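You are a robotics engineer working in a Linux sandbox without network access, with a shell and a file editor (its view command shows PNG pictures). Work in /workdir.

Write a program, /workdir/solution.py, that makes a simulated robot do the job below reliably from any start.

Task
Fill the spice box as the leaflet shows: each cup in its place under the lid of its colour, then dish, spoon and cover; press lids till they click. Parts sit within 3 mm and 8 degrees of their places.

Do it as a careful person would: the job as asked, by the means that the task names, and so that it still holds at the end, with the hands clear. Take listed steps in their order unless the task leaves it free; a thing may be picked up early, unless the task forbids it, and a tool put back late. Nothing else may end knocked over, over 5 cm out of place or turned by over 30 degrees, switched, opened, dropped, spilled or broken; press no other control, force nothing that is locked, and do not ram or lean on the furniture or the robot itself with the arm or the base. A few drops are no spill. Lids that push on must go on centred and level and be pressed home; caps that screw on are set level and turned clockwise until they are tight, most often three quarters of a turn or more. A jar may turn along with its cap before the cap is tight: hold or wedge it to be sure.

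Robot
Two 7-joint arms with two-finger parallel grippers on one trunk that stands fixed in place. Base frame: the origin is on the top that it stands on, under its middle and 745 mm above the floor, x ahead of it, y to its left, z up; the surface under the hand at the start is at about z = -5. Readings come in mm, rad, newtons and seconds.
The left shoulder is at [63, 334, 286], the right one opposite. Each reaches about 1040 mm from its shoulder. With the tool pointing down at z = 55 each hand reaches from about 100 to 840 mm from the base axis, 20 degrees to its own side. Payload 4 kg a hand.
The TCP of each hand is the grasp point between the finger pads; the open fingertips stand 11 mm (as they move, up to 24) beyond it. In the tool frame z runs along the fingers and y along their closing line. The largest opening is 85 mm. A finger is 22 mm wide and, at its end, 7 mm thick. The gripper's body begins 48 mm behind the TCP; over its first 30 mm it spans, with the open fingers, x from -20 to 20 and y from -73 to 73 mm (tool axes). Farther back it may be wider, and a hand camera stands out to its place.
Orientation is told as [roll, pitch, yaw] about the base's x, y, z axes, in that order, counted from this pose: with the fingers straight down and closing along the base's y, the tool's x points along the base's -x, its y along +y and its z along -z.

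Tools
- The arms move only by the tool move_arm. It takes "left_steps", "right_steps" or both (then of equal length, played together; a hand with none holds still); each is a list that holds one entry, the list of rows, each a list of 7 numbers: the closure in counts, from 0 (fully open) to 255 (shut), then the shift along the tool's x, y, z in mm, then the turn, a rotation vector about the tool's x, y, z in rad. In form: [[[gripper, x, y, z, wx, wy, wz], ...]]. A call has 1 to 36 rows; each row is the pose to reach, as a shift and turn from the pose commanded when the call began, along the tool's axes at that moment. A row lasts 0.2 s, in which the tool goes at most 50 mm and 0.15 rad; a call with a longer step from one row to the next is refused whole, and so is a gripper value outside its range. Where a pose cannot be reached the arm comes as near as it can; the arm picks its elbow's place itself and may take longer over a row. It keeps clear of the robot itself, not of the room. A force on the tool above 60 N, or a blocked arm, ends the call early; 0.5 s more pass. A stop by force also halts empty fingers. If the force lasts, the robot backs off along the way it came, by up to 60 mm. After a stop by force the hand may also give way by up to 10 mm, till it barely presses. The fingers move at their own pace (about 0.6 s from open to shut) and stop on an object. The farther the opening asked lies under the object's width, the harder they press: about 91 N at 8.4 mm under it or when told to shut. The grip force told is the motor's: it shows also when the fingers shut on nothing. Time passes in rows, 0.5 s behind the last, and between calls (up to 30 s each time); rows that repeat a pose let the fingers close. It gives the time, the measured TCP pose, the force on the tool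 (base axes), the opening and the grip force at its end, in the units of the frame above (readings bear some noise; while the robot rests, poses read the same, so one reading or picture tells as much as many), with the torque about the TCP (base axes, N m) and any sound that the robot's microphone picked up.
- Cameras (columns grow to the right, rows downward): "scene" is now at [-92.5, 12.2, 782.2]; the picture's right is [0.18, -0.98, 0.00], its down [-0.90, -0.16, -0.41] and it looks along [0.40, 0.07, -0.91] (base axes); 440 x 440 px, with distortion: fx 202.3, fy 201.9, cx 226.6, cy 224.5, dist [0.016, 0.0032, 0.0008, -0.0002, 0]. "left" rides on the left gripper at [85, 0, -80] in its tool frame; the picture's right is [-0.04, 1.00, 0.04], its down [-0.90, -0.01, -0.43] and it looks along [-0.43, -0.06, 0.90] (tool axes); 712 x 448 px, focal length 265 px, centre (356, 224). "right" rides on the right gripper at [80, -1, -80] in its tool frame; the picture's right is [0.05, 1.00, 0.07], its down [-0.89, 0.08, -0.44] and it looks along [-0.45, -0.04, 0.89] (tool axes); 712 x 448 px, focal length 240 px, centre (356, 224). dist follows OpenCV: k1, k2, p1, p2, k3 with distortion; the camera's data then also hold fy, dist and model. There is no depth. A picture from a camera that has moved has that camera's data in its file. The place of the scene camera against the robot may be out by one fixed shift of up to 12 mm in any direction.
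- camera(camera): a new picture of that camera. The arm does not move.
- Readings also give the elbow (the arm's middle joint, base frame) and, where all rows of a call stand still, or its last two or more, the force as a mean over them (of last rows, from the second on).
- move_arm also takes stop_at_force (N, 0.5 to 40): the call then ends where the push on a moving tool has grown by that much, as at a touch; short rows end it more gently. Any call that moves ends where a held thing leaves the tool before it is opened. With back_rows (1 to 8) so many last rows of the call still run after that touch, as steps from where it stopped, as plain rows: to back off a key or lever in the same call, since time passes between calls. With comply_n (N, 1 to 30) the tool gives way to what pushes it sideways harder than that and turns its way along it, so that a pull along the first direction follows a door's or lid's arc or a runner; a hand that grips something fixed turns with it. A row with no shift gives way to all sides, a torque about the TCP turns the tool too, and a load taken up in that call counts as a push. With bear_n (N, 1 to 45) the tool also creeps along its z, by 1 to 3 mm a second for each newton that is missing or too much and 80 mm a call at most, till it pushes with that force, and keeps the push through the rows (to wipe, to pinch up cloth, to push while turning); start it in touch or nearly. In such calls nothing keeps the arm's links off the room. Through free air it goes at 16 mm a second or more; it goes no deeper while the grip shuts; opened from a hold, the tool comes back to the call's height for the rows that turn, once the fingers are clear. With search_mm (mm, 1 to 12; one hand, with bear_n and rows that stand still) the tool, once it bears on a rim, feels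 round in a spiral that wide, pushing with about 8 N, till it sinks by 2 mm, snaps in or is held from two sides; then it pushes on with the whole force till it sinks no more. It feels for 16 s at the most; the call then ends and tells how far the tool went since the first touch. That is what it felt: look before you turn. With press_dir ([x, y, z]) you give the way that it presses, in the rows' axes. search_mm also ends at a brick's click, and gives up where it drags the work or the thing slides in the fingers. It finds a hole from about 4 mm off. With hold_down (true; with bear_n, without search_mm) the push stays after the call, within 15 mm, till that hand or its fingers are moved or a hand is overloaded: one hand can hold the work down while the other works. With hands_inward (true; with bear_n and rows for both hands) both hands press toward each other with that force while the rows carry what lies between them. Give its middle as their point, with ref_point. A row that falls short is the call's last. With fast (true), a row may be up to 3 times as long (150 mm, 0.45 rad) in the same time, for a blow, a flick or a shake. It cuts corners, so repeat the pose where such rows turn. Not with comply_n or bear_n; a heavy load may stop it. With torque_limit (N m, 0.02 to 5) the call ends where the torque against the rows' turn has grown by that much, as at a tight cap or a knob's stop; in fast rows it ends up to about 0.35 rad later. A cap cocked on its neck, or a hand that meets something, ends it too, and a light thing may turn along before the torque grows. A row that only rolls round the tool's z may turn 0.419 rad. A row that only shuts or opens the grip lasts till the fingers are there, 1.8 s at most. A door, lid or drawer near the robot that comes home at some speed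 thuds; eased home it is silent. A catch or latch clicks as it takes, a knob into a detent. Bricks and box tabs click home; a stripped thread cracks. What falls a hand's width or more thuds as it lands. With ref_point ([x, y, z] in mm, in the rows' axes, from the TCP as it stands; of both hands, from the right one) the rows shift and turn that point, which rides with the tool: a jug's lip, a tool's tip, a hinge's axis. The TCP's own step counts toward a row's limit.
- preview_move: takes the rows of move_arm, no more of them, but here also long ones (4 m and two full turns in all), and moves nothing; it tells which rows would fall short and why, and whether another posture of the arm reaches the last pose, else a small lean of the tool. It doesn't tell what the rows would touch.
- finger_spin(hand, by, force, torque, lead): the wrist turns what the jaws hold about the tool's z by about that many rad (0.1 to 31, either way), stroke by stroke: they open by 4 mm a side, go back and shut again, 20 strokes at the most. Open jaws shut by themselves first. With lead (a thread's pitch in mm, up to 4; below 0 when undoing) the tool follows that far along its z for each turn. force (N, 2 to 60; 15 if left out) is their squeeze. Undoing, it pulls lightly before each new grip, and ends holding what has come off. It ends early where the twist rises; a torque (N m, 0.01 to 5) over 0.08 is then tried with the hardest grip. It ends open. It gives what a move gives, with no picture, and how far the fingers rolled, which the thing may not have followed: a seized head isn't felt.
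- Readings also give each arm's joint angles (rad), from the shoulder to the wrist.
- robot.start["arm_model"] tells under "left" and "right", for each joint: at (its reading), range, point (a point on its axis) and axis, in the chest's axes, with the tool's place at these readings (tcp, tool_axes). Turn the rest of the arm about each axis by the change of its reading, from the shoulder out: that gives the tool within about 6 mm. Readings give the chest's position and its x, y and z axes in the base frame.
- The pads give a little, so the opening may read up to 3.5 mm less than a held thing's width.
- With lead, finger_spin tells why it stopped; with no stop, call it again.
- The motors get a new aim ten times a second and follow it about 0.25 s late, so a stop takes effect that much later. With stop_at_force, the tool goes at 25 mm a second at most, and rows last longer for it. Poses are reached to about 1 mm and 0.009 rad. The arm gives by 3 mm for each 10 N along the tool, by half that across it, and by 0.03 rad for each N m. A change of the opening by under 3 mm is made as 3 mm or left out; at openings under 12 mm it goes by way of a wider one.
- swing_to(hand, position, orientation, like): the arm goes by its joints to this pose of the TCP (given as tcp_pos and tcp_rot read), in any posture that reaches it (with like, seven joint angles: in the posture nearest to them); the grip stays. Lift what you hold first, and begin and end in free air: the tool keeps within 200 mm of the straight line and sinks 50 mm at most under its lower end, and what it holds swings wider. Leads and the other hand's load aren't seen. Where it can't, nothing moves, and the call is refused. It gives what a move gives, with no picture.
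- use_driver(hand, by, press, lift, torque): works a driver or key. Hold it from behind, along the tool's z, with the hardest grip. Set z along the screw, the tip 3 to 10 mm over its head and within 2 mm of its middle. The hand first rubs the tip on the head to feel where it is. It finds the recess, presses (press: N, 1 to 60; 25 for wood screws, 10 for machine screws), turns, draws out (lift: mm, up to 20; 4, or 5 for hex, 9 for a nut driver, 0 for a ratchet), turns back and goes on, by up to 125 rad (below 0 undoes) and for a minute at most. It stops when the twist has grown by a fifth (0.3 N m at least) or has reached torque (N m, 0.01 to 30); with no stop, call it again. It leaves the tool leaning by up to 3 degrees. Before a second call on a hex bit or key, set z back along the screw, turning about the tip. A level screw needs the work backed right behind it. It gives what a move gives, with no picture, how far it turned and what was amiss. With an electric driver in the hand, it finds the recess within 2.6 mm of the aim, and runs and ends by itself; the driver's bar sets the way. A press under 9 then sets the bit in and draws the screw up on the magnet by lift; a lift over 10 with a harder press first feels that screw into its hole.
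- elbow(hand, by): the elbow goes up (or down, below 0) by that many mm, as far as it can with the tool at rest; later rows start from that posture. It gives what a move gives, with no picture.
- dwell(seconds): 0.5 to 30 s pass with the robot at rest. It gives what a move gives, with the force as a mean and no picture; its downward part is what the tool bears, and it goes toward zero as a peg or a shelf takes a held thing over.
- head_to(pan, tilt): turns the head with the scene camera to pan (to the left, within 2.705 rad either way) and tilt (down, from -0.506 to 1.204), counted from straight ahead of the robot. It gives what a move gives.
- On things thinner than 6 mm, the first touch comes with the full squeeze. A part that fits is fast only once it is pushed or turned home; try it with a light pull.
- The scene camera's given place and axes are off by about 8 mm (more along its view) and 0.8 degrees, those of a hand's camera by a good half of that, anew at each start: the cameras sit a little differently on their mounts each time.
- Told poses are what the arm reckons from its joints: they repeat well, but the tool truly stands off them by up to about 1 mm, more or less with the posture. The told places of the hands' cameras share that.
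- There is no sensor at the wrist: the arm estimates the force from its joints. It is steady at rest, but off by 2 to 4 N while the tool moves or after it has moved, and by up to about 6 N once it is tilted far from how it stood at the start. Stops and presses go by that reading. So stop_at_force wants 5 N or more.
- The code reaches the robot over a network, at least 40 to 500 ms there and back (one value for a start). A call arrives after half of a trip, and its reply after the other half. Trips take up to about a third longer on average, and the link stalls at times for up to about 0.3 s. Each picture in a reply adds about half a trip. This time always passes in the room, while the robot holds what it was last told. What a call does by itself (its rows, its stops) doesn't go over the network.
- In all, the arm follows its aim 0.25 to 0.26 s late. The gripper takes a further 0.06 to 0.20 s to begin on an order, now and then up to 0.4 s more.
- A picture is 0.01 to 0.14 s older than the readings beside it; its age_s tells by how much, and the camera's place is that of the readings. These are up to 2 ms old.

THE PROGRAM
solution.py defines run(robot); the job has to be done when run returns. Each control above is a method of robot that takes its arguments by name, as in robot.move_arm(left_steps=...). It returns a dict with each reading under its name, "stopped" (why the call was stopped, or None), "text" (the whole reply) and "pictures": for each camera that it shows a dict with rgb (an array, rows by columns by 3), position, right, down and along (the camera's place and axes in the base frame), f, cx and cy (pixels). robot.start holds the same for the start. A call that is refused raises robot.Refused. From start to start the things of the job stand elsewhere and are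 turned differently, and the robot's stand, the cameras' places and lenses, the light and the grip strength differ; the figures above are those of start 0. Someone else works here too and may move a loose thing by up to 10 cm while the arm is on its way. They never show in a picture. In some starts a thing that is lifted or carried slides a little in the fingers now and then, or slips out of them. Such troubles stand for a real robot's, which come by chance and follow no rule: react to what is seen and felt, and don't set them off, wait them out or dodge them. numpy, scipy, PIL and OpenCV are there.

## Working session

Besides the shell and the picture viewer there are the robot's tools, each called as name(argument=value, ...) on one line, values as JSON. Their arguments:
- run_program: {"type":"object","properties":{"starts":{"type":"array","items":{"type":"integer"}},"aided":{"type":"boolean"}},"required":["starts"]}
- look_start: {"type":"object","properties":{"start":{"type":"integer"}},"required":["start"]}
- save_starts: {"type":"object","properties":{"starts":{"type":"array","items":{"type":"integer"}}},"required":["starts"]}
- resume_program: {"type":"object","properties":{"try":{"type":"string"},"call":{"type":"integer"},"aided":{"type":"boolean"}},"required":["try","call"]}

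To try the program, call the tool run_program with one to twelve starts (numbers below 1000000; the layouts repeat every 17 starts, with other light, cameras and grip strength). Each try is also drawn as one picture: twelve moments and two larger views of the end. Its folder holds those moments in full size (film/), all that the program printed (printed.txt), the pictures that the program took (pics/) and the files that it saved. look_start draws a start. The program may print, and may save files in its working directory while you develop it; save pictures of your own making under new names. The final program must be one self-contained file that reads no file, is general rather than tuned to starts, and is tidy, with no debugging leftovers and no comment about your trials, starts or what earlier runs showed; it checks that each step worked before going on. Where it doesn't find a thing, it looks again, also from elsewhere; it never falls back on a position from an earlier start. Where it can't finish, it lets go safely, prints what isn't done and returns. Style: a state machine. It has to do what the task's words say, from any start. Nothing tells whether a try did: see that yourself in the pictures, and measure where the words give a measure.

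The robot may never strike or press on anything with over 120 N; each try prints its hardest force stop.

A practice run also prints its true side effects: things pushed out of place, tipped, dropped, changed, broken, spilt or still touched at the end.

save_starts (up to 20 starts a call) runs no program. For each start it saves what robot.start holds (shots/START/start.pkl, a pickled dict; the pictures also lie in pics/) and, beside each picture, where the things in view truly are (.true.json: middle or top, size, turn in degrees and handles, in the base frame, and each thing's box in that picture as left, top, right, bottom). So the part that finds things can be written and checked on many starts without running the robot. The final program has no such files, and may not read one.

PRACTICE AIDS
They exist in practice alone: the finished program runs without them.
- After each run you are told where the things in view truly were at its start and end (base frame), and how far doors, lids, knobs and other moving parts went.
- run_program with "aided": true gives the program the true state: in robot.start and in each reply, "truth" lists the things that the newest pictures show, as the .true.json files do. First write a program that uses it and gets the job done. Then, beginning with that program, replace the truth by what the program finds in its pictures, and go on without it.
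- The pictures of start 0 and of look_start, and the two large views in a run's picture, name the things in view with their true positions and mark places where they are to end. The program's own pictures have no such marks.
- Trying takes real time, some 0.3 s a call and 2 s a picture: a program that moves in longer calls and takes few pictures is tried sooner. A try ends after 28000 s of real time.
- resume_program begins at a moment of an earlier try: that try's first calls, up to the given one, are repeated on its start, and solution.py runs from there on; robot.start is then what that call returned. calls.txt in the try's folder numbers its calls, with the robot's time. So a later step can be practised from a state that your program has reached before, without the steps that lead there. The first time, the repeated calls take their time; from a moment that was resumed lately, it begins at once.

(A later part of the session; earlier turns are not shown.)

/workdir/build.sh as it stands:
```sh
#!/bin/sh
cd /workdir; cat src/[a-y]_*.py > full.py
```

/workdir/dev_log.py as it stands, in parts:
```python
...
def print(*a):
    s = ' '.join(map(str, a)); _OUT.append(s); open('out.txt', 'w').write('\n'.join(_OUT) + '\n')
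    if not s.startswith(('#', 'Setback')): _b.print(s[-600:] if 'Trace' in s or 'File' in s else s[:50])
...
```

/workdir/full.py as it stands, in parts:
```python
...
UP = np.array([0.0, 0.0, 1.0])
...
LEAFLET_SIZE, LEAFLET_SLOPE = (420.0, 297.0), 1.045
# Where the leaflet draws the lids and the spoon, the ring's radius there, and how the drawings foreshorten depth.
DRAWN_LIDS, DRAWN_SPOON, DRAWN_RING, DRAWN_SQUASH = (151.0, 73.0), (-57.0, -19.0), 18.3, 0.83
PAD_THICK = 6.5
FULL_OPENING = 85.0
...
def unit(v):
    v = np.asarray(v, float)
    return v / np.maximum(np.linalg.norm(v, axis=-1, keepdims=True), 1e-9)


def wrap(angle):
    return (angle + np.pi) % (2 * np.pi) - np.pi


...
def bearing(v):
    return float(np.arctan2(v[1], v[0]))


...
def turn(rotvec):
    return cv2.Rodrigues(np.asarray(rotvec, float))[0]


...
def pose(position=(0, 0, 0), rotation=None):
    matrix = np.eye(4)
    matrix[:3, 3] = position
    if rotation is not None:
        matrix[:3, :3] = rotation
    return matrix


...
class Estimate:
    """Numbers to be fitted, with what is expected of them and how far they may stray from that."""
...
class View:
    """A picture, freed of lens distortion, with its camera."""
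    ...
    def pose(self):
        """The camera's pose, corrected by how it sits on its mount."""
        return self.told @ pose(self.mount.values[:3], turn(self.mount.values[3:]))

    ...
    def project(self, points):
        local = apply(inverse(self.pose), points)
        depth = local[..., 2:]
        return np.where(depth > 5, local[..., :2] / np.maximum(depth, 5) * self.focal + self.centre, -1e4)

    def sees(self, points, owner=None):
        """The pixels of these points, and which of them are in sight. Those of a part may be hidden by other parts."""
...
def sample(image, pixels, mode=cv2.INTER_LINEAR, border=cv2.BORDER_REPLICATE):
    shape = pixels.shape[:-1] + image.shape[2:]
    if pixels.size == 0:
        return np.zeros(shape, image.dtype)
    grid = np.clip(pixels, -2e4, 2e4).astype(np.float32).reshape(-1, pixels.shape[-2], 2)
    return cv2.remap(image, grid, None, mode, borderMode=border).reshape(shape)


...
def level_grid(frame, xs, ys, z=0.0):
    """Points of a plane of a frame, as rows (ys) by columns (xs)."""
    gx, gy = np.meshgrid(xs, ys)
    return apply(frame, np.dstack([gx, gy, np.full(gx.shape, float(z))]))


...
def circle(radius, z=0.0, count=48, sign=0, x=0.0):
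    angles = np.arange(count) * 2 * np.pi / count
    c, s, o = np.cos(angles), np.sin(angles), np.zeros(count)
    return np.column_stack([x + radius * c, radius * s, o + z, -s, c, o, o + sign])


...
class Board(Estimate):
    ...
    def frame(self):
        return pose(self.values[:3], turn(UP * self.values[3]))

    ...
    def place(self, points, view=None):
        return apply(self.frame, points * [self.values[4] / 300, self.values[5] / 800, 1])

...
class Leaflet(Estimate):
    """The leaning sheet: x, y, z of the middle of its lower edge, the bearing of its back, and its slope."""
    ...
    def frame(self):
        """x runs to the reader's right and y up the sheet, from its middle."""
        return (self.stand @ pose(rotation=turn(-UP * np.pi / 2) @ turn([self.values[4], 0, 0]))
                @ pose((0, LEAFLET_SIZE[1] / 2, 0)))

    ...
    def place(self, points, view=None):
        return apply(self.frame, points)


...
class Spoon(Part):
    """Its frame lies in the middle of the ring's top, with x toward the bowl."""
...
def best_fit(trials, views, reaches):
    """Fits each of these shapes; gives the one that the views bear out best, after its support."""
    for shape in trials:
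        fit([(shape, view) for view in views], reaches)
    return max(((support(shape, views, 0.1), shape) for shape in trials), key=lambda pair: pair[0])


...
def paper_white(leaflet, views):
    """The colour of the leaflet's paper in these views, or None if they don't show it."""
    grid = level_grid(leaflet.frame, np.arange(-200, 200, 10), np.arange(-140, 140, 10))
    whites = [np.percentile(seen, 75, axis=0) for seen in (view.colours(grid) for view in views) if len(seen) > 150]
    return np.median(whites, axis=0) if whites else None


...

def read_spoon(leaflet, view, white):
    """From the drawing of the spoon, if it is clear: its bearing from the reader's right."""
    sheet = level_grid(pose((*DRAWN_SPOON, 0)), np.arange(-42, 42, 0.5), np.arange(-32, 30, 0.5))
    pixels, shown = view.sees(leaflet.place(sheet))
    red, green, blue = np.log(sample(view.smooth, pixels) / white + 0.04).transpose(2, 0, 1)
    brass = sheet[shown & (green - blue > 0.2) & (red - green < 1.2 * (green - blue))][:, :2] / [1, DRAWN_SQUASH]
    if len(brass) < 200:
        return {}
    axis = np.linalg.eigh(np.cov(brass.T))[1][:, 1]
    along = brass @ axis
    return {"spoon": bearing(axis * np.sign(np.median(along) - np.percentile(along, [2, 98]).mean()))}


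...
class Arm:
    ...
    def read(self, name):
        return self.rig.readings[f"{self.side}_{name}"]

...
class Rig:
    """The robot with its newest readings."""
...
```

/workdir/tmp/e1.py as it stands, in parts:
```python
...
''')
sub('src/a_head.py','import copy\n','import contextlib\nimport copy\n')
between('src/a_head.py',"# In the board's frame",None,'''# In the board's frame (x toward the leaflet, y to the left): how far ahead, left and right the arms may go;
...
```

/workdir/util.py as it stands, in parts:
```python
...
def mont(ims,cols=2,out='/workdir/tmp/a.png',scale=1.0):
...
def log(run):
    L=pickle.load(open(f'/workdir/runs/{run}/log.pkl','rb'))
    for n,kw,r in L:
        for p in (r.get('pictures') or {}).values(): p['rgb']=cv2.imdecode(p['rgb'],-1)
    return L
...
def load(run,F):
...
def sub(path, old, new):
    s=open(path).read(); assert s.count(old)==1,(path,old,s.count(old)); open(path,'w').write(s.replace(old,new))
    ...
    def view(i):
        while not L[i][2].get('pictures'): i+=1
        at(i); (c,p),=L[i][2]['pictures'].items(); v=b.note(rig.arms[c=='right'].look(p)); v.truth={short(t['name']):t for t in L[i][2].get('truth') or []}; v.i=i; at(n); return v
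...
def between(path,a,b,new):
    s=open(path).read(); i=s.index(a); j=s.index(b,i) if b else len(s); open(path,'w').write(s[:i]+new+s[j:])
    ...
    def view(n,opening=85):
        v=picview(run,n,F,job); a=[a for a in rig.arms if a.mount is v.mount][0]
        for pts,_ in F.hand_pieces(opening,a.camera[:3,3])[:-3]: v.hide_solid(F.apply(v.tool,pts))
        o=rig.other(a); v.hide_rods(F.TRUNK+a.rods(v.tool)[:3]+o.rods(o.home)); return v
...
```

```bash
cd /workdir && cat > u1.py <<'EOF'
from util import *
import full as F, glob
for f in sorted(glob.glob('runs/*/snap.pkl')):
    try: S=[s for s in pickle.load(open(f,'rb')) if s['bearings']]
    except Exception as e: print(f,e); continue
    if not S: continue
    s=S[0]; L=F.Leaflet((0,0,0),0); L.values[:]=s['leaflet']; r=F.bearing(L.frame[:3,0])
    B=s['bearings']; E=S[-1]['bearings']
    print(f.split('/')[1], int(f.split('start')[1].split('/')[0])%17, 'face %.1f board %.1f'%(np.degrees(L.values[3]),np.degrees(s['board'][3])), ' '.join(f"{k[:3]}:{'mid' if B[k] is None else round(np.degrees(F.wrap(B[k]-r)))}" for k in sorted(B)), 'turned %.1f'%np.degrees(F.wrap(E['red']-B['red'])))
EOF
python3 u1.py; cat t13.py
```

```text
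018_start0 0 face -5.3 board -5.0 bla:-20 blu:-139 gre:101 ora:-80 red:40 spo:-59 whi:160 yel:mid turned 0.0
018_start2 2 face -3.8 board -4.7 bla:-21 blu:-141 gre:99 ora:-81 red:39 spo:-59 whi:159 yel:mid turned 0.1
018_start3 3 face 5.6 board 7.0 bla:-21 blu:-141 gre:99 ora:-81 red:39 spo:-58 whi:159 yel:mid turned -0.4
019_start1 1 face -2.4 board -1.4 bla:-21 blu:-141 gre:99 ora:-81 red:39 spo:-59 whi:159 yel:mid turned 0.0
019_start14 14 face 2.4 board 3.2 bla:-20 blu:-139 gre:101 ora:-80 red:40 spo:mid whi:160 yel:mid turned 0.5
019_start15 15 face 3.1 board 3.2 bla:-21 blu:-141 gre:99 ora:-81 red:39 spo:-58 whi:159 yel:mid turned 0.9
019_start2 2 face -3.9 board -4.7 bla:-21 blu:-141 gre:99 ora:-81 red:39 spo:-60 whi:159 yel:mid turned 0.0
020_start10 10 face 3.6 board 4.2 bla:-21 blu:-141 gre:99 ora:-81 red:39 spo:-59 whi:159 yel:mid turned 0.0
020_start7 7 face 0.2 board 0.3 bla:-20 blu:-139 gre:101 ora:-80 red:40 spo:-59 whi:160 yel:mid turned 0.0
020_start9 9 face -6.1 board -6.1 bla:-21 blu:-141 gre:99 ora:-81 red:39 spo:-59 whi:159 yel:mid turned 0.0
021_start1 1 face -2.5 board -1.4 bla:-20 blu:-139 gre:101 ora:-80 red:40 spo:-59 whi:160 yel:mid turned -1.6
021_start2 2 face -3.9 board -4.7 bla:-20 blu:-139 gre:101 ora:-80 red:40 spo:-60 whi:160 yel:mid turned -0.0
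021_start3 3 face 5.6 board 7.0 bla:-21 blu:-141 gre:99 ora:-81 red:39 spo:-58 whi:159 yel:mid turned -0.0
021_start4 4 face 1.4 board 3.7 bla:-21 blu:-141 gre:99 ora:-81 red:39 spo:-58 whi:159 yel:mid turned -0.1
021_start6 6 face -3.4 board -3.5 bla:-21 blu:-141 gre:99 ora:-81 red:39 spo:-59 whi:159 yel:mid turned 0.3
021_start8 8 face 7.8 board 6.2 bla:-20 blu:-139 gre:101 ora:-80 red:40 spo:-58 whi:160 yel:mid turned 0.9
022_start0 0 face -5.3 board -5.0 bla:-21 blu:-141 gre:99 ora:-81 red:39 spo:-58 whi:159 yel:mid turned 0.0
022_start10 10 face 3.7 board 4.2 bla:-20 blu:-139 gre:101 ora:-80 red:40 spo:-58 whi:160 yel:mid turned 0.0
022_start11 11 face -2.9 board -2.8 bla:-20 blu:-139 gre:101 ora:-80 red:40 spo:-58 whi:160 yel:mid turned 0.3
022_start12 12 face -5.0 board -3.7 bla:-21 blu:-141 gre:99 ora:-81 red:39 spo:-59 whi:159 yel:mid turned 0.0
022_start13 13 face 0.8 board 3.0 bla:-21 blu:-141 gre:99 ora:-81 red:39 spo:-58 whi:159 yel:mid turned 0.0
022_start14 14 face 2.6 board 3.2 bla:-21 blu:-141 gre:99 ora:-81 red:39 spo:-58 whi:159 yel:mid turned 0.6
022_start16 16 face -44.0 board -42.4 bla:-20 blu:-139 gre:101 ora:-80 red:40 spo:-58 whi:160 yel:mid turned 0.0
022_start2 2 face -3.9 board -4.7 bla:-21 blu:-141 gre:99 ora:-81 red:39 spo:-61 whi:159 yel:mid turned 0.0
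022_start4 4 face 1.4 board 3.6 bla:-21 blu:-141 gre:99 ora:-81 red:39 spo:-57 whi:159 yel:mid turned 0.0
022_start5 5 face 6.4 board 6.5 bla:-20 blu:-140 gre:101 ora:-80 red:40 spo:-59 whi:160 yel:mid turned 0.0
022_start7 7 face 0.2 board 0.3 bla:-20 blu:-139 gre:101 ora:-80 red:40 spo:-59 whi:160 yel:mid turned 0.0
022_start9 9 face -6.1 board -6.1 bla:-21 blu:-141 gre:99 ora:-81 red:39 spo:-59 whi:159 yel:mid turned 0.0
023_start10 10 face 3.7 board 4.2 bla:-20 blu:-140 gre:101 ora:-80 red:40 spo:-58 whi:160 yel:mid turned 0.0
023_start12 12 face -5.0 board -3.7 bla:-21 blu:-141 gre:99 ora:-81 red:39 spo:-58 whi:159 yel:mid turned 0.0
023_start7 7 face 0.2 board 0.3 bla:-20 blu:-139 gre:101 ora:-80 red:40 spo:-59 whi:160 yel:mid turned 0.0
024_start10 10 face 3.6 board 4.2 bla:-20 blu:-139 gre:101 ora:-80 red:40 spo:-58 whi:160 yel:mid turned 0.0
024_start12 12 face -5.0 board -3.7 bla:-21 blu:-141 gre:99 ora:-81 red:39 spo:-59 whi:159 yel:mid turned 0.0
024_start7 7 face 0.2 board 0.3 bla:-20 blu:-140 gre:101 ora:-80 red:40 spo:-59 whi:160 yel:mid turned 0.0
025_start37 3 face 5.6 board 7.0 bla:-21 blu:-141 gre:99 ora:-81 red:39 spo:-58 whi:159 yel:mid turned -0.1
025_start38 4 face 1.5 board 3.7 bla:-21 blu:-141 gre:99 ora:-81 red:39 spo:-58 whi:159 yel:mid turned 0.5
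025_start39 5 face 6.4 board 6.4 bla:-21 blu:-141 gre:99 ora:-81 red:39 spo:-58 whi:159 yel:mid turned -0.7
025_start40 6 face -3.5 board -3.4 bla:-21 blu:-141 gre:99 ora:-81 red:39 spo:-59 whi:159 yel:mid turned -0.1
025_start41 7 face 0.2 board 0.3 bla:-20 blu:-139 gre:101 ora:-80 red:40 spo:-58 whi:160 yel:mid turned 1.2
025_start51 0 face -5.3 board -5.0 bla:-20 blu:-140 gre:101 ora:-80 red:40 spo:-58 whi:160 yel:mid turned 0.1
025_start52 1 face -2.5 board -1.4 bla:-20 blu:-139 gre:101 ora:-80 red:40 spo:-58 whi:160 yel:mid turned -0.8
025_start53 2 face -3.9 board -4.6 bla:-20 blu:-139 gre:101 ora:-80 red:40 spo:-59 whi:160 yel:mid turned 0.4
026_start42 8 face 8.0 board 6.2 bla:-21 blu:-141 gre:99 ora:-81 red:39 spo:-59 whi:159 yel:mid turned 0.0
026_start43 9 face -7.2 board -6.2 bla:-21 blu:-141 gre:99 ora:-81 red:39 spo:-58 whi:159 yel:mid turned 0.4
026_start44 10 face 3.7 board 4.3 bla:-21 blu:-141 gre:99 ora:-81 red:39 spo:-59 whi:159 yel:mid turned -0.2
026_start45 11 face -2.8 board -2.8 bla:-20 blu:-139 gre:101 ora:-80 red:40 spo:-58 whi:160 yel:mid turned 1.1
026_start46 12 face -5.0 board -3.6 bla:-21 blu:-141 gre:99 ora:-81 red:39 spo:-58 whi:159 yel:mid turned -0.8
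026_start47 13 face 0.7 board 3.1 bla:-21 blu:-141 gre:99 ora:-81 red:39 spo:-59 whi:159 yel:mid turned 0.4
026_start48 14 face 2.5 board 3.3 bla:-21 blu:-141 gre:99 ora:-81 red:39 spo:-59 whi:159 yel:mid turned -0.3
026_start49 15 face 3.2 board 3.2 bla:-21 blu:-141 gre:99 ora:-81 red:39 spo:-59 whi:159 yel:mid turned -0.5
026_start50 16 face -44.0 board -42.6 bla:-20 blu:-139 gre:101 ora:-80 red:40 spo:-59 whi:160 yel:mid turned 0.0
026_start58 7 face 0.3 board 0.4 bla:-21 blu:-141 gre:99 ora:-81 red:39 spo:-59 whi:159 yel:mid turned 0.5
026_start70 2 face -3.9 board -4.7 bla:-20 blu:-139 gre:101 ora:-80 red:40 spo:-58 whi:160 yel:mid turned -0.5
027_start10 10 face 3.7 board 4.2 bla:-20 blu:-139 gre:101 ora:-80 red:40 spo:-59 whi:160 yel:mid turned 0.0
027_start15 15 face 3.1 board 3.1 bla:-21 blu:-141 gre:99 ora:-81 red:39 spo:-58 whi:159 yel:mid turned 0.0
027_start7 7 face 0.2 board 0.3 bla:-21 blu:-141 gre:99 ora:-81 red:39 spo:-59 whi:159 yel:mid turned 0.0
028_start10 10 face 3.7 board 4.2 bla:-21 blu:-141 gre:99 ora:-81 red:39 spo:-58 whi:159 yel:mid turned 0.9
028_start12 12 face -5.0 board -3.7 bla:-21 blu:-141 gre:99 ora:-81 red:39 spo:-58 whi:159 yel:mid turned 0.1
028_start15 15 face 3.1 board 3.1 bla:-20 blu:-139 gre:101 ora:-80 red:40 spo:-58 whi:160 yel:mid turned 0.1
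028_start4 4 face 1.4 board 3.6 bla:-21 blu:-141 gre:99 ora:-81 red:39 spo:-57 whi:159 yel:mid turned -0.6
030_start10039 9 face -6.1 board -6.2 bla:-20 blu:-139 gre:101 ora:-80 red:40 spo:-58 whi:160 yel:mid turned 0.2
030_start11043 10 face 3.7 board 4.2 bla:-21 blu:-141 gre:99 ora:-81 red:39 spo:-59 whi:159 yel:mid turned 0.3
031_start13000 12 face -5.1 board -3.7 bla:-21 blu:-141 gre:99 ora:-81 red:39 spo:-59 whi:159 yel:mid turned -0.4
031_start13001 13 face 0.6 board 3.0 bla:-20 blu:-140 gre:101 ora:-80 red:40 spo:-58 whi:160 yel:mid turned 0.4
031_start13002 14 face 2.4 board 3.2 bla:-21 blu:-141 gre:99 ora:-81 red:39 spo:-58 whi:159 yel:mid turned -0.2
031_start13003 15 face 3.2 board 3.2 bla:-21 blu:-141 gre:99 ora:-81 red:39 spo:-58 whi:159 yel:mid turned -0.3
031_start13004 16 face -44.0 board -42.5 bla:-21 blu:-141 gre:99 ora:-81 red:39 spo:-58 whi:159 yel:mid turned -0.5
031_start13005 0 face -5.2 board -5.1 bla:-21 blu:-141 gre:99 ora:-81 red:39 spo:-59 whi:159 yel:mid turned 0.2
031_start13006 1 face -2.4 board -1.4 bla:-20 blu:-139 gre:101 ora:-80 red:40 spo:-59 whi:160 yel:mid turned -1.0
031_start13007 2 face -3.9 board -4.6 bla:-20 blu:-139 gre:101 ora:-80 red:40 spo:-59 whi:160 yel:mid turned -0.2
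031_start13008 3 face 5.6 board 7.0 bla:-21 blu:-141 gre:99 ora:-81 red:39 spo:-59 whi:159 yel:mid turned -0.0
031_start13009 4 face 1.4 board 3.6 bla:-21 blu:-141 gre:99 ora:-81 red:39 spo:-59 whi:159 yel:mid turned 0.4
031_start13014 9 face -7.1 board -6.2 bla:-20 blu:-139 gre:101 ora:-80 red:40 spo:-58 whi:160 yel:mid turned 0.0
031_start13015 10 face 3.6 board 4.2 bla:-20 blu:-139 gre:101 ora:-80 red:40 spo:-59 whi:160 yel:mid turned 0.1
032_start21001 6 face -3.4 board -3.6 bla:-20 blu:-139 gre:101 ora:-80 red:40 spo:-59 whi:160 yel:mid turned 0.6
032_start22002 4 face 1.6 board 3.7 bla:-21 blu:-141 gre:99 ora:-81 red:39 spo:-58 whi:159 yel:mid turned 0.1
032_start23003 2 face -4.0 board -4.7 bla:-20 blu:-139 gre:101 ora:-80 red:40 spo:-58 whi:160 yel:mid turned 1.9
032_start24004 0 face -5.3 board -5.0 bla:-21 blu:-141 gre:99 ora:-81 red:39 spo:-58 whi:159 yel:mid turned -0.5
032_start25005 15 face 3.1 board 3.2 bla:-20 blu:-139 gre:101 ora:-80 red:40 spo:-59 whi:160 yel:mid turned -0.2
032_start26006 13 face 0.7 board 3.0 bla:-20 blu:-139 gre:101 ora:-80 red:40 spo:-60 whi:160 yel:mid turned -0.3
032_start27007 11 face -2.8 board -2.8 bla:-20 blu:-140 gre:101 ora:-80 red:40 spo:-59 whi:160 yel:mid turned 2.3
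032_start28008 9 face -7.3 board -6.2 bla:-20 blu:-139 gre:101 ora:-80 red:40 spo:-58 whi:160 yel:mid turned 0.2
032_start29009 7 face 0.1 board 0.4 bla:-21 blu:-141 gre:99 ora:-81 red:39 spo:-57 whi:159 yel:mid turned 0.0
032_start30010 5 face 6.3 board 6.5 bla:-21 blu:-141 gre:99 ora:-81 red:39 spo:-60 whi:159 yel:mid turned 0.4
032_start31011 3 face 5.6 board 7.0 bla:-21 blu:-141 gre:99 ora:-81 red:39 spo:-58 whi:159 yel:mid turned 0.3
032_start32012 1 face -2.6 board -1.5 bla:-18 blu:-138 gre:102 ora:-78 red:42 spo:-59 whi:162 yel:mid turned -0.6
033_start40100 14 face 2.5 board 3.2 bla:-21 blu:-141 gre:99 ora:-81 red:39 spo:-58 whi:159 yel:mid turned 0.1
033_start40200 12 face -5.0 board -3.6 bla:-20 blu:-139 gre:101 ora:-80 red:40 spo:-59 whi:160 yel:mid turned -0.9
033_start40300 10 face 3.5 board 4.2 bla:-21 blu:-141 gre:99 ora:-81 red:39 spo:-59 whi:159 yel:mid turned -0.4
033_start40400 8 face 7.9 board 6.1 bla:-20 blu:-139 gre:101 ora:-80 red:40 spo:-59 whi:160 yel:mid turned 0.2
033_start40500 6 face -3.5 board -3.5 bla:-21 blu:-141 gre:99 ora:-81 red:39 spo:-59 whi:159 yel:mid turned -0.2
033_start40600 4 face 1.5 board 3.6 bla:-21 blu:-141 gre:99 ora:-81 red:39 spo:-59 whi:159 yel:mid turned -0.1
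033_start40700 2 face -3.9 board -4.7 bla:-21 blu:-141 gre:99 ora:-81 red:39 spo:-58 whi:159 yel:mid turned -1.3
033_start40800 0 face -5.3 board -4.9 bla:-20 blu:-140 gre:101 ora:-80 red:40 spo:-58 whi:160 yel:mid turned 0.7
033_start40900 15 face 3.3 board 3.2 bla:-20 blu:-139 gre:101 ora:-80 red:40 spo:-58 whi:160 yel:mid turned 0.0
033_start41000 13 face 0.6 board 3.0 bla:-21 blu:-141 gre:99 ora:-81 red:39 spo:-59 whi:159 yel:mid turned -0.5
033_start41100 11 face -2.8 board -2.9 bla:-20 blu:-139 gre:101 ora:-80 red:40 spo:-58 whi:160 yel:mid turned 0.1
033_start41200 9 face -7.1 board -6.2 bla:-20 blu:-140 gre:101 ora:-80 red:40 spo:-57 whi:160 yel:mid turned -0.0
034_start40100 14 face 2.5 board 3.2 bla:-21 blu:-141 gre:99 ora:-81 red:39 spo:-58 whi:159 yel:mid turned 0.0
034_start40500 6 face -3.5 board -3.5 bla:-21 blu:-141 gre:99 ora:-81 red:39 spo:-60 whi:159 yel:mid turned 0.0
034_start40900 15 face 3.3 board 3.1 bla:-20 blu:-139 gre:101 ora:-80 red:40 spo:-58 whi:160 yel:mid turned -0.8
035_start50001 4 face 1.5 board 3.6 bla:-21 blu:-141 gre:99 ora:-81 red:39 spo:-59 whi:159 yel:mid turned -1.5
035_start50002 5 face 6.6 board 6.5 bla:-21 blu:-141 gre:99 ora:-81 red:39 spo:-59 whi:159 yel:mid turned -0.2
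035_start50003 6 face -3.4 board -3.5 bla:-21 blu:-141 gre:99 ora:-81 red:39 spo:-59 whi:159 yel:mid turned 0.3
035_start50004 7 face 0.3 board 0.4 bla:-21 blu:-141 gre:99 ora:-81 red:39 spo:-58 whi:159 yel:mid turned 0.4
035_start50005 8 face 8.0 board 6.2 bla:-20 blu:-140 gre:101 ora:-80 red:40 spo:-58 whi:160 yel:mid turned 0.0
035_start50006 9 face -7.2 board -6.2 bla:-20 blu:-139 gre:101 ora:-80 red:40 spo:-57 whi:160 yel:mid turned 0.4
035_start50007 10 face 3.4 board 4.1 bla:-21 blu:-141 gre:99 ora:-81 red:39 spo:-58 whi:159 yel:mid turned 0.9
035_start50008 11 face -2.8 board -2.8 bla:-21 blu:-141 gre:99 ora:-81 red:39 spo:-59 whi:159 yel:mid turned -0.4
035_start50009 12 face -5.1 board -3.6 bla:-21 blu:-141 gre:99 ora:-81 red:39 spo:-58 whi:159 yel:mid turned 0.3
035_start50010 13 face 0.6 board 3.0 bla:-20 blu:-140 gre:101 ora:-80 red:40 spo:-58 whi:160 yel:mid turned -0.3
035_start50011 14 face 2.6 board 3.2 bla:-20 blu:-139 gre:101 ora:-80 red:40 spo:-59 whi:160 yel:mid turned 0.4
035_start50012 15 face 2.3 board 3.3 bla:-20 blu:-140 gre:101 ora:-80 red:40 spo:-57 whi:160 yel:mid turned 0.3
038_start61013 0 face -5.3 board -5.0 bla:-20 blu:-139 gre:101 ora:-80 red:40 spo:-57 whi:160 yel:mid turned 1.0
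039_start80002 0 face -5.3 board -5.1 bla:-21 blu:-141 gre:99 ora:-81 red:39 spo:-59 whi:159 yel:mid turned 0.6
039_start80003 1 face -2.5 board -1.5 bla:-20 blu:-139 gre:101 ora:-80 red:40 spo:-59 whi:160 yel:mid turned 0.6
039_start80004 2 face -4.0 board -4.7 bla:-20 blu:-139 gre:101 ora:-80 red:40 spo:-58 whi:160 yel:mid turned -1.1
039_start80005 3 face 5.5 board 7.0 bla:-21 blu:-141 gre:99 ora:-81 red:39 spo:-58 whi:159 yel:mid turned 0.0
039_start80006 4 face 1.5 board 3.6 bla:-20 blu:-139 gre:101 ora:-80 red:40 spo:-59 whi:160 yel:mid turned -0.0
039_start80008 6 face -3.5 board -3.5 bla:-21 blu:-141 gre:99 ora:-81 red:39 spo:-59 whi:159 yel:mid turned -0.5
039_start80011 9 face -7.0 board -6.1 bla:-20 blu:-139 gre:101 ora:-80 red:40 spo:-58 whi:160 yel:mid turned -0.1
039_start80012 10 face 3.6 board 4.2 bla:-20 blu:-140 gre:101 ora:-80 red:40 spo:-58 whi:160 yel:mid turned 1.5
039_start80013 11 face -2.8 board -2.8 bla:-20 blu:-139 gre:101 ora:-80 red:40 spo:-59 whi:160 yel:mid turned -0.5
039_start80015 13 face 0.8 board 3.1 bla:-21 blu:-141 gre:99 ora:-81 red:39 spo:-59 whi:159 yel:mid turned 0.3
039_start80016 14 face 2.6 board 3.2 bla:-20 blu:-139 gre:101 ora:-80 red:40 spo:-59 whi:160 yel:mid turned 0.7
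039_start80018 16 face -43.9 board -42.5 bla:-21 blu:-141 gre:99 ora:-81 red:39 spo:-59 whi:159 yel:mid turned -0.4
from util import *
import full as F,time
from full import *
for run in RUNS:
    L,rig,views,pads,T=load(run,F); s=T['spice tin']['size'][0]/162
    rig.readings=L[0][2]; board,q=find_board(rig.look(L[0][2]['pictures']['scene'])); size=Estimate([1.],[.05])
    tin=gauge_tin(board,size,views)
    fit([(tin,v) for v in best_views(tin,views,9)]+pads*3,(8,6,5,4,3,3,2,2,1.4,1),[size]+[a.mount for a in rig.arms])
    qb,board=refine_board(board,tin.centre[2]-70*tin.scale,views)
    ql,lf=find_leaflet(board,views[:2]+views[-2:]); v=views[-1]; w=paper_white(lf,[v]); t0=time.time()
    m,r=read_ring(lf,v,w); sp=read_spoon(lf,v,w)
    print(run,round(q,2),round(m,2),{k[:3]:a and round(np.degrees(a)) for k,a in r.items()},sp and round(np.degrees(sp),1),round(time.time()-t0,1))
FE=pickle.load(open('tmp/fe.pkl','rb'))
for key,surf in (('cup wall','wall'),('cup','spice'),('lid','lid')):
    own=[];marg=[]
    for i,c in enumerate(COLOURS):
        g=tone_gaps(np.array(FE[f'{c} {key}']),surf); g=g[~np.isnan(g[:,0])]; own.append(g[:,i].max()); marg.append((np.delete(g,i,1).min(1)-g[:,i]).min())
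    print(key,np.round(own,2),np.round(marg,2))
```

look_start(start=100010)

```text
time_s: 0.0
left_tcp_pos: [369.9, 461.3, 339.2]
left_tcp_rot: [0.0, 0.0, 0.0]
left_ft_force: [0.0, 0.0, 0.0]
left_torque: [0.0, 0.0, 0.0]
left_width: 85.3
left_finger_force: 0.2
left_joint angles: [-0.066, 0.059, 0.363, 1.698, -0.021, 1.389, -2.709]
left_elbow: [85.9, 338.0, 705.9]
right_tcp_pos: [369.1, 73.0, 268.4]
right_tcp_rot: [0.0, 0.0, 0.0]
right_ft_force: [0.0, 0.0, 0.0]
right_torque: [0.0, 0.0, 0.0]
right_width: 85.3
right_finger_force: 0.1
right_joint angles: [0.929, 0.503, 0.026, 1.314, -0.012, 1.325, 2.239]
right_elbow: [186.0, -171.0, 655.0]
chest position: [0.2, 0.0, 285.8]
chest axes: [[1.0, 0.0001, 0.0], [-0.0001, 1.0, 0.0], [0.0, 0.0, 1.0]]
head pan, tilt: [0.393, 1.021]
pictures: runs/042_start100010/pics/000_scene.png, runs/042_start100010/pics/000_right.png, runs/042_start100010/pics/000_left.png
```

```bash
cd /workdir && cat > u2.py <<'EOF'
from util import *
import full as F, glob, types
D=[]
for f in sorted(glob.glob('runs/*/snap.pkl')):
    run=f.split('/')[1]
    S=[s for s in pickle.load(open(f,'rb')) if s['bearings']]
    if not S: continue
    s=S[0]; L=pickle.load(open(f'runs/{run}/log.pkl','rb'))
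    pics=[(i,c,p,r) for i,(n,kw,r) in enumerate(L[:s['n']+1]) for c,p in (r.get('pictures') or {}).items() if c!='scene']
    if len(pics)<5: continue
    st={k:v for k,v in L[0][2].items() if k not in('pictures','truth')}
    D.append(dict(run=run,start=st,leaflet=s['leaflet'],mounts=[a[0] for a in s['arms']],pics=[(i,c,p,{k:v for k,v in r.items() if k not in('pictures','truth')}) for i,c,p,r in pics[-3:]]))
for d in sorted(glob.glob('runs/040_*')+glob.glob('runs/036_*')):
    run=d.split('/')[1]; n=int(run.split('start')[1])
    ref=[x for x in D if int(x['run'].split('start')[1])%17==n%17 and x['start']][-1]
    lf=F.Leaflet((0,0,0),0); lf.values[:]=ref['leaflet']
    fs=sorted((f for f in glob.glob(d+'/pics/*.png') if 'scene' not in f),key=lambda f:int(f.split('/')[-1].split('_')[0]))[2:18]
    pics=[]
    for f in fs:
        c=json.load(open(f[:-4]+'.json'))
        if np.dot(c['along'],-lf.frame[:3,2])>0.72 and F.unit(lf.frame[:3,3]-c['position'])@c['along']>0.85:
            c['rgb']=cv2.imread(f)[...,::-1].copy(); pics.append((f,c))
    if not pics: print(run,'none'); continue
    f,c=pics[-1]; v=F.View(c,F.Estimate([0]*6,[1]*6))
    trials=[]
    for dx in(-12,0,12):
        for dy in(-24,-12,0,12,24):
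            t=F.Leaflet(lf.values[:3]+[dx,dy,0],lf.values[3]); t.spread=np.array([30,30,15,.08,.04]); trials.append(t)
    q,t=F.best_fit(trials,[v],(14,10,6,4,2,1.4))
    w=F.paper_white(t,[v]); r=F.read_spoon(t,v,w)
    print(run,[p[0][-13:] for p in pics],round(q,2),r and np.degrees(r['spoon']).round(1))
    D.append(dict(run=run,start=None,leaflet=t.values,mounts=[np.zeros(6)]*2,pics=[(0,'left',{**c,'rgb':cv2.imencode('.png',c['rgb'])[1]},None)]))
pickle.dump(D,open('tmp/leafs.pkl','wb')); print(len(D))
EOF
python3 u2.py
```

```text
036_start61013 ['067_right.png'] 0.83 -57.4
036_start62034 ['/076_left.png'] 0.86 -57.7
036_start63055 ['056_right.png'] 0.83 -58.3
036_start64076 ['063_right.png', '071_right.png'] 0.68 -57.9
036_start65097 ['063_right.png'] 0.83 -58.2
036_start66118 ['062_right.png'] 0.92 -56.8
036_start67139 ['057_right.png'] 0.83 -57.9
036_start68160 ['054_right.png'] 0.85 -59.0
036_start69181 ['/060_left.png'] 0.83 -58.2
036_start70202 ['059_right.png'] 0.84 -58.3
036_start71223 ['051_right.png'] 0.89 -58.7
036_start72249 ['054_right.png'] 0.77 -58.5
040_start100001 ['060_right.png'] 0.87 -58.5
040_start100002 ['/069_left.png'] 0.69 -63.4
040_start100003 ['064_right.png'] 0.7 -58.8
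040_start100004 ['053_right.png'] 0.86 -59.4
040_start100005 ['058_right.png'] 0.82 -58.2
040_start100006 ['078_right.png'] 0.85 -58.2
040_start100007 ['060_right.png'] 0.88 -58.6
040_start100008 none
040_start100009 ['055_right.png'] 0.91 -58.9
040_start100010 ['052_right.png'] 0.82 100.0
040_start100011 ['061_right.png'] 0.87 -58.3
040_start100012 ['053_right.png'] 0.88 -58.9
148
```

```bash
cd /workdir && cat >> util.py <<'EOF'
def leafs(F,k=-1):
    import types
    for d in pickle.load(open('/workdir/tmp/leafs.pkl','rb')):
        lf=F.Leaflet((0,0,0),0); lf.values[:]=d['leaflet']; i,c,p,r=d['pics'][k]; p={**p,'rgb':cv2.imdecode(p['rgb'],-1)}
        if d['start']:
            rig=F.Rig(types.SimpleNamespace(start={**d['start'],'pictures':{s:p for s in('left','right','scene')}})); rig.readings=r; a=rig.arms[c=='right']; a.mount.values[:]=d['mounts'][c=='right']
            v=F.View(p,a.mount,a.pose)
        else: v=F.View(p,F.Estimate([0]*6,[1]*6))
        yield d['run'],lf,v,F.paper_white(lf,[v])
EOF
cat > u3.py <<'EOF'
from util import *
import full as F
from full import *
ims=[]
want=['040_start100010','040_start100002','019_start14','039_start80018','022_start2','040_start100001','040_start100003','040_start100011','040_start100012','036_start64076']
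for run,lf,v,w in leafs(F):
    if run not in want: continue
    sheet = level_grid(pose((*DRAWN_SPOON, 0)), np.arange(-42, 42, 0.3), np.arange(32, -32, -0.3))
    pixels, shown = v.sees(lf.place(sheet)); im=sample(v.smooth,pixels)/w
    red, green, blue = np.log(im + 0.04).transpose(2, 0, 1)
    m=(green - blue > 0.2) & (red - green < 1.2 * (green - blue))
    a=np.clip(im[...,::-1]*220,0,255).astype('u1').copy(); cv2.putText(a,run,(2,12),0,.4,(255,0,0),1)
    ims.append(np.vstack([a,np.dstack([np.clip((green-blue)*400+60,0,255)]*3).astype('u1'),np.dstack([m*255]*3).astype('u1')]))
mont(ims,5)
EOF
python3 u3.py
```

```text
Traceback (most recent call last):
  File "/workdir/u3.py", line 6, in <module>
    for run,lf,v,w in leafs(F):
                      ~~~~~^^^
  File "/workdir/util.py", line 108, in leafs
    v=F.View(p,a.mount,a.pose)
                       ^^^^^^
  File "/workdir/full.py", line 1159, in pose
    return pose(self.read("tcp_pos"), Rotation.from_euler("xyz", self.read("tcp_rot")).as_matrix() @ TOOL_AT_ZERO)
                ~~~~~~~~~^^^^^^^^^^^
  File "/workdir/full.py", line 1155, in read
    return self.rig.readings[f"{self.side}_{name}"]
           ~~~~~~~~~~~~~~~~~^^^^^^^^^^^^^^^^^^^^^^^
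KeyError: 'right_tcp_pos'
```

View /workdir/tmp/a.png

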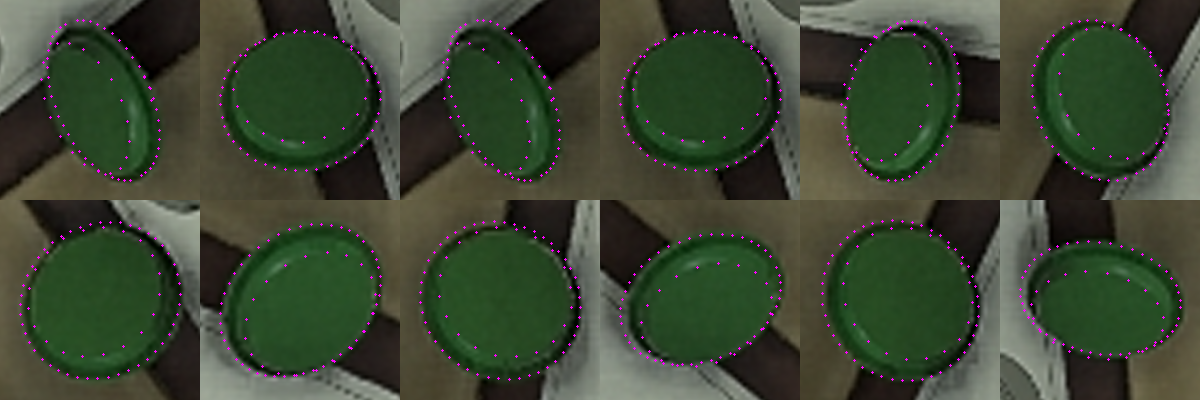

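```bash
cd /workdir && python3 - <<'EOF'
from util import between
between('util.py',"def leafs(F,k=-1):",None,'''def leafs(F,k=-1):
    for d in pickle.load(open('/workdir/tmp/leafs.pkl','rb')):
        if len(d['pics'])<-k: continue
        lf=F.Leaflet(d['leaflet'][:3],d['leaflet'][3]); lf.values[:]=d['leaflet']; i,c,p,r=d['pics'][k]; p={**p,'rgb':cv2.imdecode(p['rgb'],-1)}
        v=F.View(p,F.Estimate(d['mounts'][c=='right'],[1]*6))
        yield d['run'],lf,v,F.paper_white(lf,[v])
''')
EOF
python3 u3.py
```

```text
(no output)
```

View /workdir/tmp/a.png

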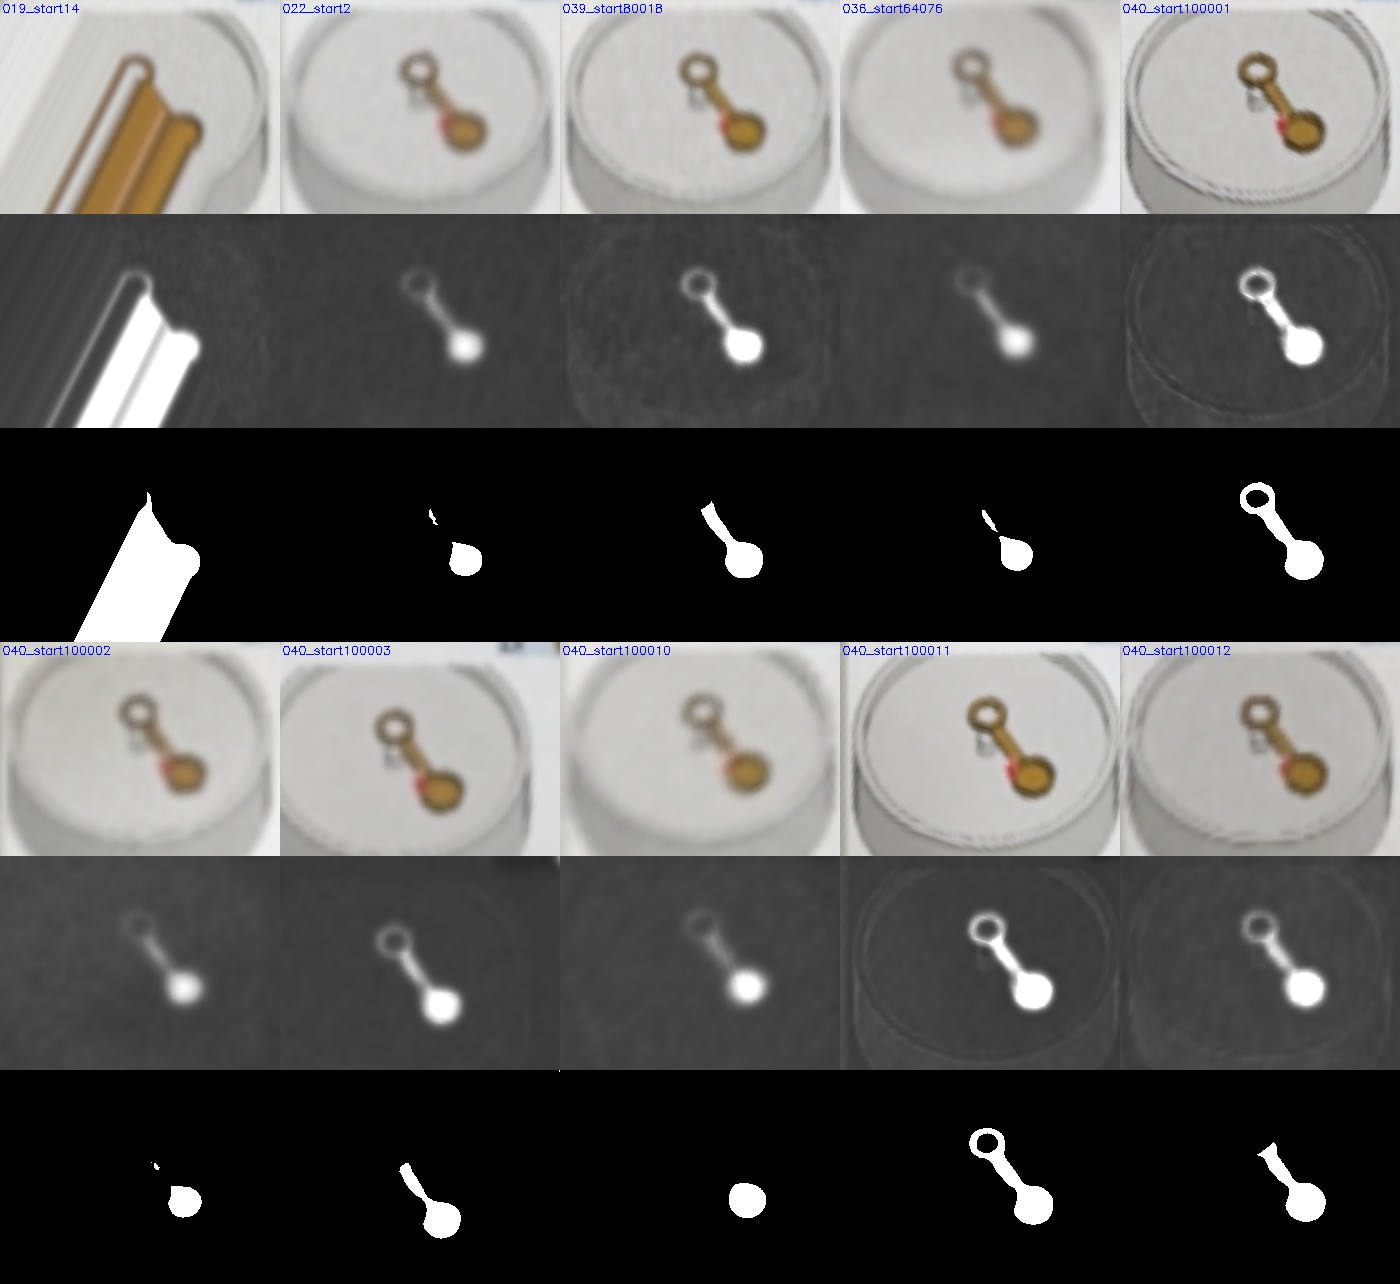

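```bash
cd /workdir && python3 - <<'EOF'
from util import between, sub
between('src/e_find.py','def read_spoon(',None,'''def spoon_shadow(angle, span):
    """A soft picture of the spoon from above at this bearing, with its middle in the middle of the span."""
    x, y, _ = level_grid(pose((Spoon.LENGTH / 2, 0, 0), turn(-UP * angle)), span, span).transpose(2, 0, 1)
    handle = (np.abs(y) < Spoon.HANDLE) & (x > 0) & (x < Spoon.LENGTH)
    ends = (np.hypot(x, y) < Spoon.RADIUS) | (np.hypot(x - Spoon.LENGTH, y) < Spoon.BOWL)
    return cv2.GaussianBlur(np.float32((handle | ends) & (np.hypot(x, y) > Spoon.HOLE)), (0, 0), 2)


def read_spoon(leaflet, view, white):
    """From the drawing of the spoon, if it is clear and tells ring from bowl: its bearing from the reader's right."""
    span, bearings = np.arange(-80, 81), np.radians(np.arange(-180, 180))
    sheet = level_grid(pose((*DRAWN_SPOON, 0)), span * DRAWN_SCALE, span * DRAWN_SCALE * DRAWN_SQUASH)
    red, _, blue = (sample(view.smooth, view.project(leaflet.place(sheet))) / white).transpose(2, 0, 1)
    brass = np.float32(red - 1.5 * blue)
    matches = [cv2.matchTemplate(brass, spoon_shadow(angle, span[32:-32]), cv2.TM_CCOEFF_NORMED).max()
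               for angle in bearings]
    best = int(np.argmax(matches))
    return {"spoon": bearings[best]} if matches[best] > max(0.85, matches[best - 180] + 0.06) else {}


''')
sub('src/a_head.py','''DRAWN_SQUASH = (151.0, 73.0), (-57.0, -19.0), 18.3, 0.83
''','''DRAWN_SCALE = (151.0, 73.0), (-57.0, -19.0), 18.3, 0.48
# How the drawings foreshorten depth.
DRAWN_SQUASH = 0.83
''')
sub('src/a_head.py',"the ring's radius there, and how the drawings foreshorten depth.","and the ring's radius and the spoon's scale there.")
EOF
sh build.sh; diff solution.py full.py
cat > u4.py <<'EOF'
from util import *
import full as F, time
from full import *
am=np.argmax; M=[]
class NP:
    def __getattr__(s,n): return getattr(np,n)
    def argmax(s,m,*a,**k):
        if isinstance(m,list): M[:]=m
        return am(m,*a,**k)
F.np=NP(); R=[]
for run,lf,v,w in leafs(F):
    if not v.sees(lf.place(circle(36,0,24)[:,:3]+(*DRAWN_SPOON,0)))[1].all(): 
        print(run,'not in sight',read_spoon(lf,v,w),round(max(M),2)); continue
    t=time.process_time(); r=read_spoon(lf,v,w); t=time.process_time()-t; b=am(M); row=[np.degrees(r.get('spoon',np.nan)),M[b],M[b]-M[b-180],t]
    v.smooth=cv2.GaussianBlur(v.smooth,(0,0),1.5)+np.random.randn(*v.smooth.shape).astype('f4')*3; r=read_spoon(lf,v,w); b=am(M); row+=[b-180,M[b],M[b]-M[b-180],bool(r)]
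    R.append(row)
    if run[:3]=='040' or not abs(row[0]+58.5)<2: print(run,np.round(row,2))
R=np.array(R); print(len(R)); print(np.percentile(R,[0,5,50,95,100],axis=0).round(2))
EOF
python3 u4.py
```

```text
34,35c34,37
< # Where the leaflet draws the lids and the spoon, the ring's radius there, and how the drawings foreshorten depth.
< DRAWN_LIDS, DRAWN_SPOON, DRAWN_RING, DRAWN_SQUASH = (151.0, 73.0), (-57.0, -19.0), 18.3, 0.83
---
> # Where the leaflet draws the lids and the spoon, and the ring's radius and the spoon's scale there.
> DRAWN_LIDS, DRAWN_SPOON, DRAWN_RING, DRAWN_SCALE = (151.0, 73.0), (-57.0, -19.0), 18.3, 0.48
> # How the drawings foreshorten depth.
> DRAWN_SQUASH = 0.83
980a983,990
> def spoon_shadow(angle, span):
>     """A soft picture of the spoon from above at this bearing, with its middle in the middle of the span."""
>     x, y, _ = level_grid(pose((Spoon.LENGTH / 2, 0, 0), turn(-UP * angle)), span, span).transpose(2, 0, 1)
>     handle = (np.abs(y) < Spoon.HANDLE) & (x > 0) & (x < Spoon.LENGTH)
>     ends = (np.hypot(x, y) < Spoon.RADIUS) | (np.hypot(x - Spoon.LENGTH, y) < Spoon.BOWL)
>     return cv2.GaussianBlur(np.float32((handle | ends) & (np.hypot(x, y) > Spoon.HOLE)), (0, 0), 2)
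> 
> 
982,991c992,1002
<     """From the drawing of the spoon, if it is clear: its bearing from the reader's right."""
<     sheet = level_grid(pose((*DRAWN_SPOON, 0)), np.arange(-42, 42, 0.5), np.arange(-32, 30, 0.5))
<     pixels, shown = view.sees(leaflet.place(sheet))
<     red, green, blue = np.log(sample(view.smooth, pixels) / white + 0.04).transpose(2, 0, 1)
<     brass = sheet[shown & (green - blue > 0.2) & (red - green < 1.2 * (green - blue))][:, :2] / [1, DRAWN_SQUASH]
<     if len(brass) < 200:
<         return {}
<     axis = np.linalg.eigh(np.cov(brass.T))[1][:, 1]
<     along = brass @ axis
<     return {"spoon": bearing(axis * np.sign(np.median(along) - np.percentile(along, [2, 98]).mean()))}
---
>     """From the drawing of the spoon, if it is clear and tells ring from bowl: its bearing from the reader's right."""
>     span, bearings = np.arange(-80, 81), np.radians(np.arange(-180, 180))
>     sheet = level_grid(pose((*DRAWN_SPOON, 0)), span * DRAWN_SCALE, span * DRAWN_SCALE * DRAWN_SQUASH)
>     red, _, blue = (sample(view.smooth, view.project(leaflet.place(sheet))) / white).transpose(2, 0, 1)
>     brass = np.float32(red - 1.5 * blue)
>     matches = [cv2.matchTemplate(brass, spoon_shadow(angle, span[32:-32]), cv2.TM_CCOEFF_NORMED).max()
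>                for angle in bearings]
>     best = int(np.argmax(matches))
>     return {"spoon": bearings[best]} if matches[best] > max(0.85, matches[best - 180] + 0.06) else {}
> 
> 
019_start14 not in sight {} 0.55Traceback (most recent call last):
  File "/workdir/u4.py", line 13, in <module>
    print(run,'not in sight',read_spoon(lf,v,w),round(max(M),2)); continue
                             ~~~~~~~~~~^^^^^^^^
  File "/workdir/full.py", line 995, in read_spoon
    red, _, blue = (sample(view.smooth, view.project(leaflet.place(sheet))) / white).transpose(2, 0, 1)
                    ~~~~~~~~~~~~~~~~~~~~~~~~~~~~~~~~~~~~~~~~~~~~~~~~~~~~~~~~^~~~~~~
TypeError: unsupported operand type(s) for /: 'float' and 'NoneType'
```

```bash
cd /workdir && sed -i 's/^for run,lf,v,w in leafs(F):/for run,lf,v,w in leafs(F):\n    if w is None: print(run,"no leaflet in this picture"); continue/' u4.py && python3 u4.py
```

```text
019_start14 not in sight {} 0.55
020_start7 no leaflet in this picture
020_start9 no leaflet in this picture
023_start10 [   nan   0.68   0.18   0.45 -62.     0.58   0.16   0.  ]
023_start12 no leaflet in this picture
023_start7 no leaflet in this picture
024_start10 [    nan    0.44    0.15    0.44 -163.      0.36    0.01    0.  ]
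024_start12 no leaflet in this picture
024_start7 no leaflet in this picture
027_start10 [   nan   0.67   0.17   0.45 -62.     0.54   0.15   0.  ]
027_start15 no leaflet in this picture
027_start7 no leaflet in this picture
028_start10 no leaflet in this picture
028_start12 no leaflet in this picture
028_start15 [   nan   0.31   0.01   0.47 -93.     0.29   0.02   0.  ]
028_start4 no leaflet in this picture
040_start100001 [-59.     0.96   0.21   0.44 -59.     0.93   0.2    1.  ]
040_start100002 [-59.     0.94   0.25   0.44 -59.     0.87   0.24   1.  ]
040_start100003 [-60.     0.95   0.24   0.44 -59.     0.9    0.22   1.  ]
040_start100004 [-59.     0.96   0.23   0.44 -59.     0.91   0.2    1.  ]
040_start100005 [-59.     0.96   0.21   0.45 -59.     0.91   0.19   1.  ]
040_start100006 [-59.     0.96   0.21   0.47 -59.     0.9    0.19   1.  ]
040_start100007 [-59.     0.96   0.26   0.44 -59.     0.9    0.24   1.  ]
040_start100009 [-59.     0.96   0.23   0.44 -59.     0.92   0.21   1.  ]
040_start100010 [-59.     0.93   0.28   0.45 -59.     0.86   0.26   1.  ]
040_start100011 [-59.     0.97   0.22   0.44 -59.     0.93   0.21   1.  ]
040_start100012 [-59.     0.96   0.25   0.45 -59.     0.9    0.23   1.  ]
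136
[[    nan    0.31    0.01    0.43 -163.      0.29    0.01    0.  ]
 [    nan    0.93    0.2     0.44  -60.      0.86    0.18    1.  ]
 [    nan    0.96    0.23    0.45  -59.      0.91    0.21    1.  ]
 [    nan    0.97    0.26    0.47  -59.      0.93    0.24    1.  ]
 [    nan    0.97    0.28    0.48  -59.      0.94    0.27    1.  ]]
```

```bash
cd /workdir && python3 - <<'EOF'
s=open('src/e_find.py').read().rstrip('\n')+'\n'
open('src/e_find.py','w').write(s)
EOF
sh build.sh; sed -n 996,1008p full.py; cp full.py solution.py; python3 -m py_compile solution.py; awk 'length>120' solution.py | wc -l; python3 -m pyflakes solution.py 2>&1 | head; cp solution.py tmp/good_043.py
```

```text
    brass = np.float32(red - 1.5 * blue)
    matches = [cv2.matchTemplate(brass, spoon_shadow(angle, span[32:-32]), cv2.TM_CCOEFF_NORMED).max()
               for angle in bearings]
    best = int(np.argmax(matches))
    return {"spoon": bearings[best]} if matches[best] > max(0.85, matches[best - 180] + 0.06) else {}


# ---------------------------------------------------------------- solids, to keep clear of things

class Rod:
    def __init__(self, a, b, radius):
        self.a, self.b, self.radius = np.asarray(a, float), np.asarray(b, float), radius

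0
python3.13: No module named pyflakes
```

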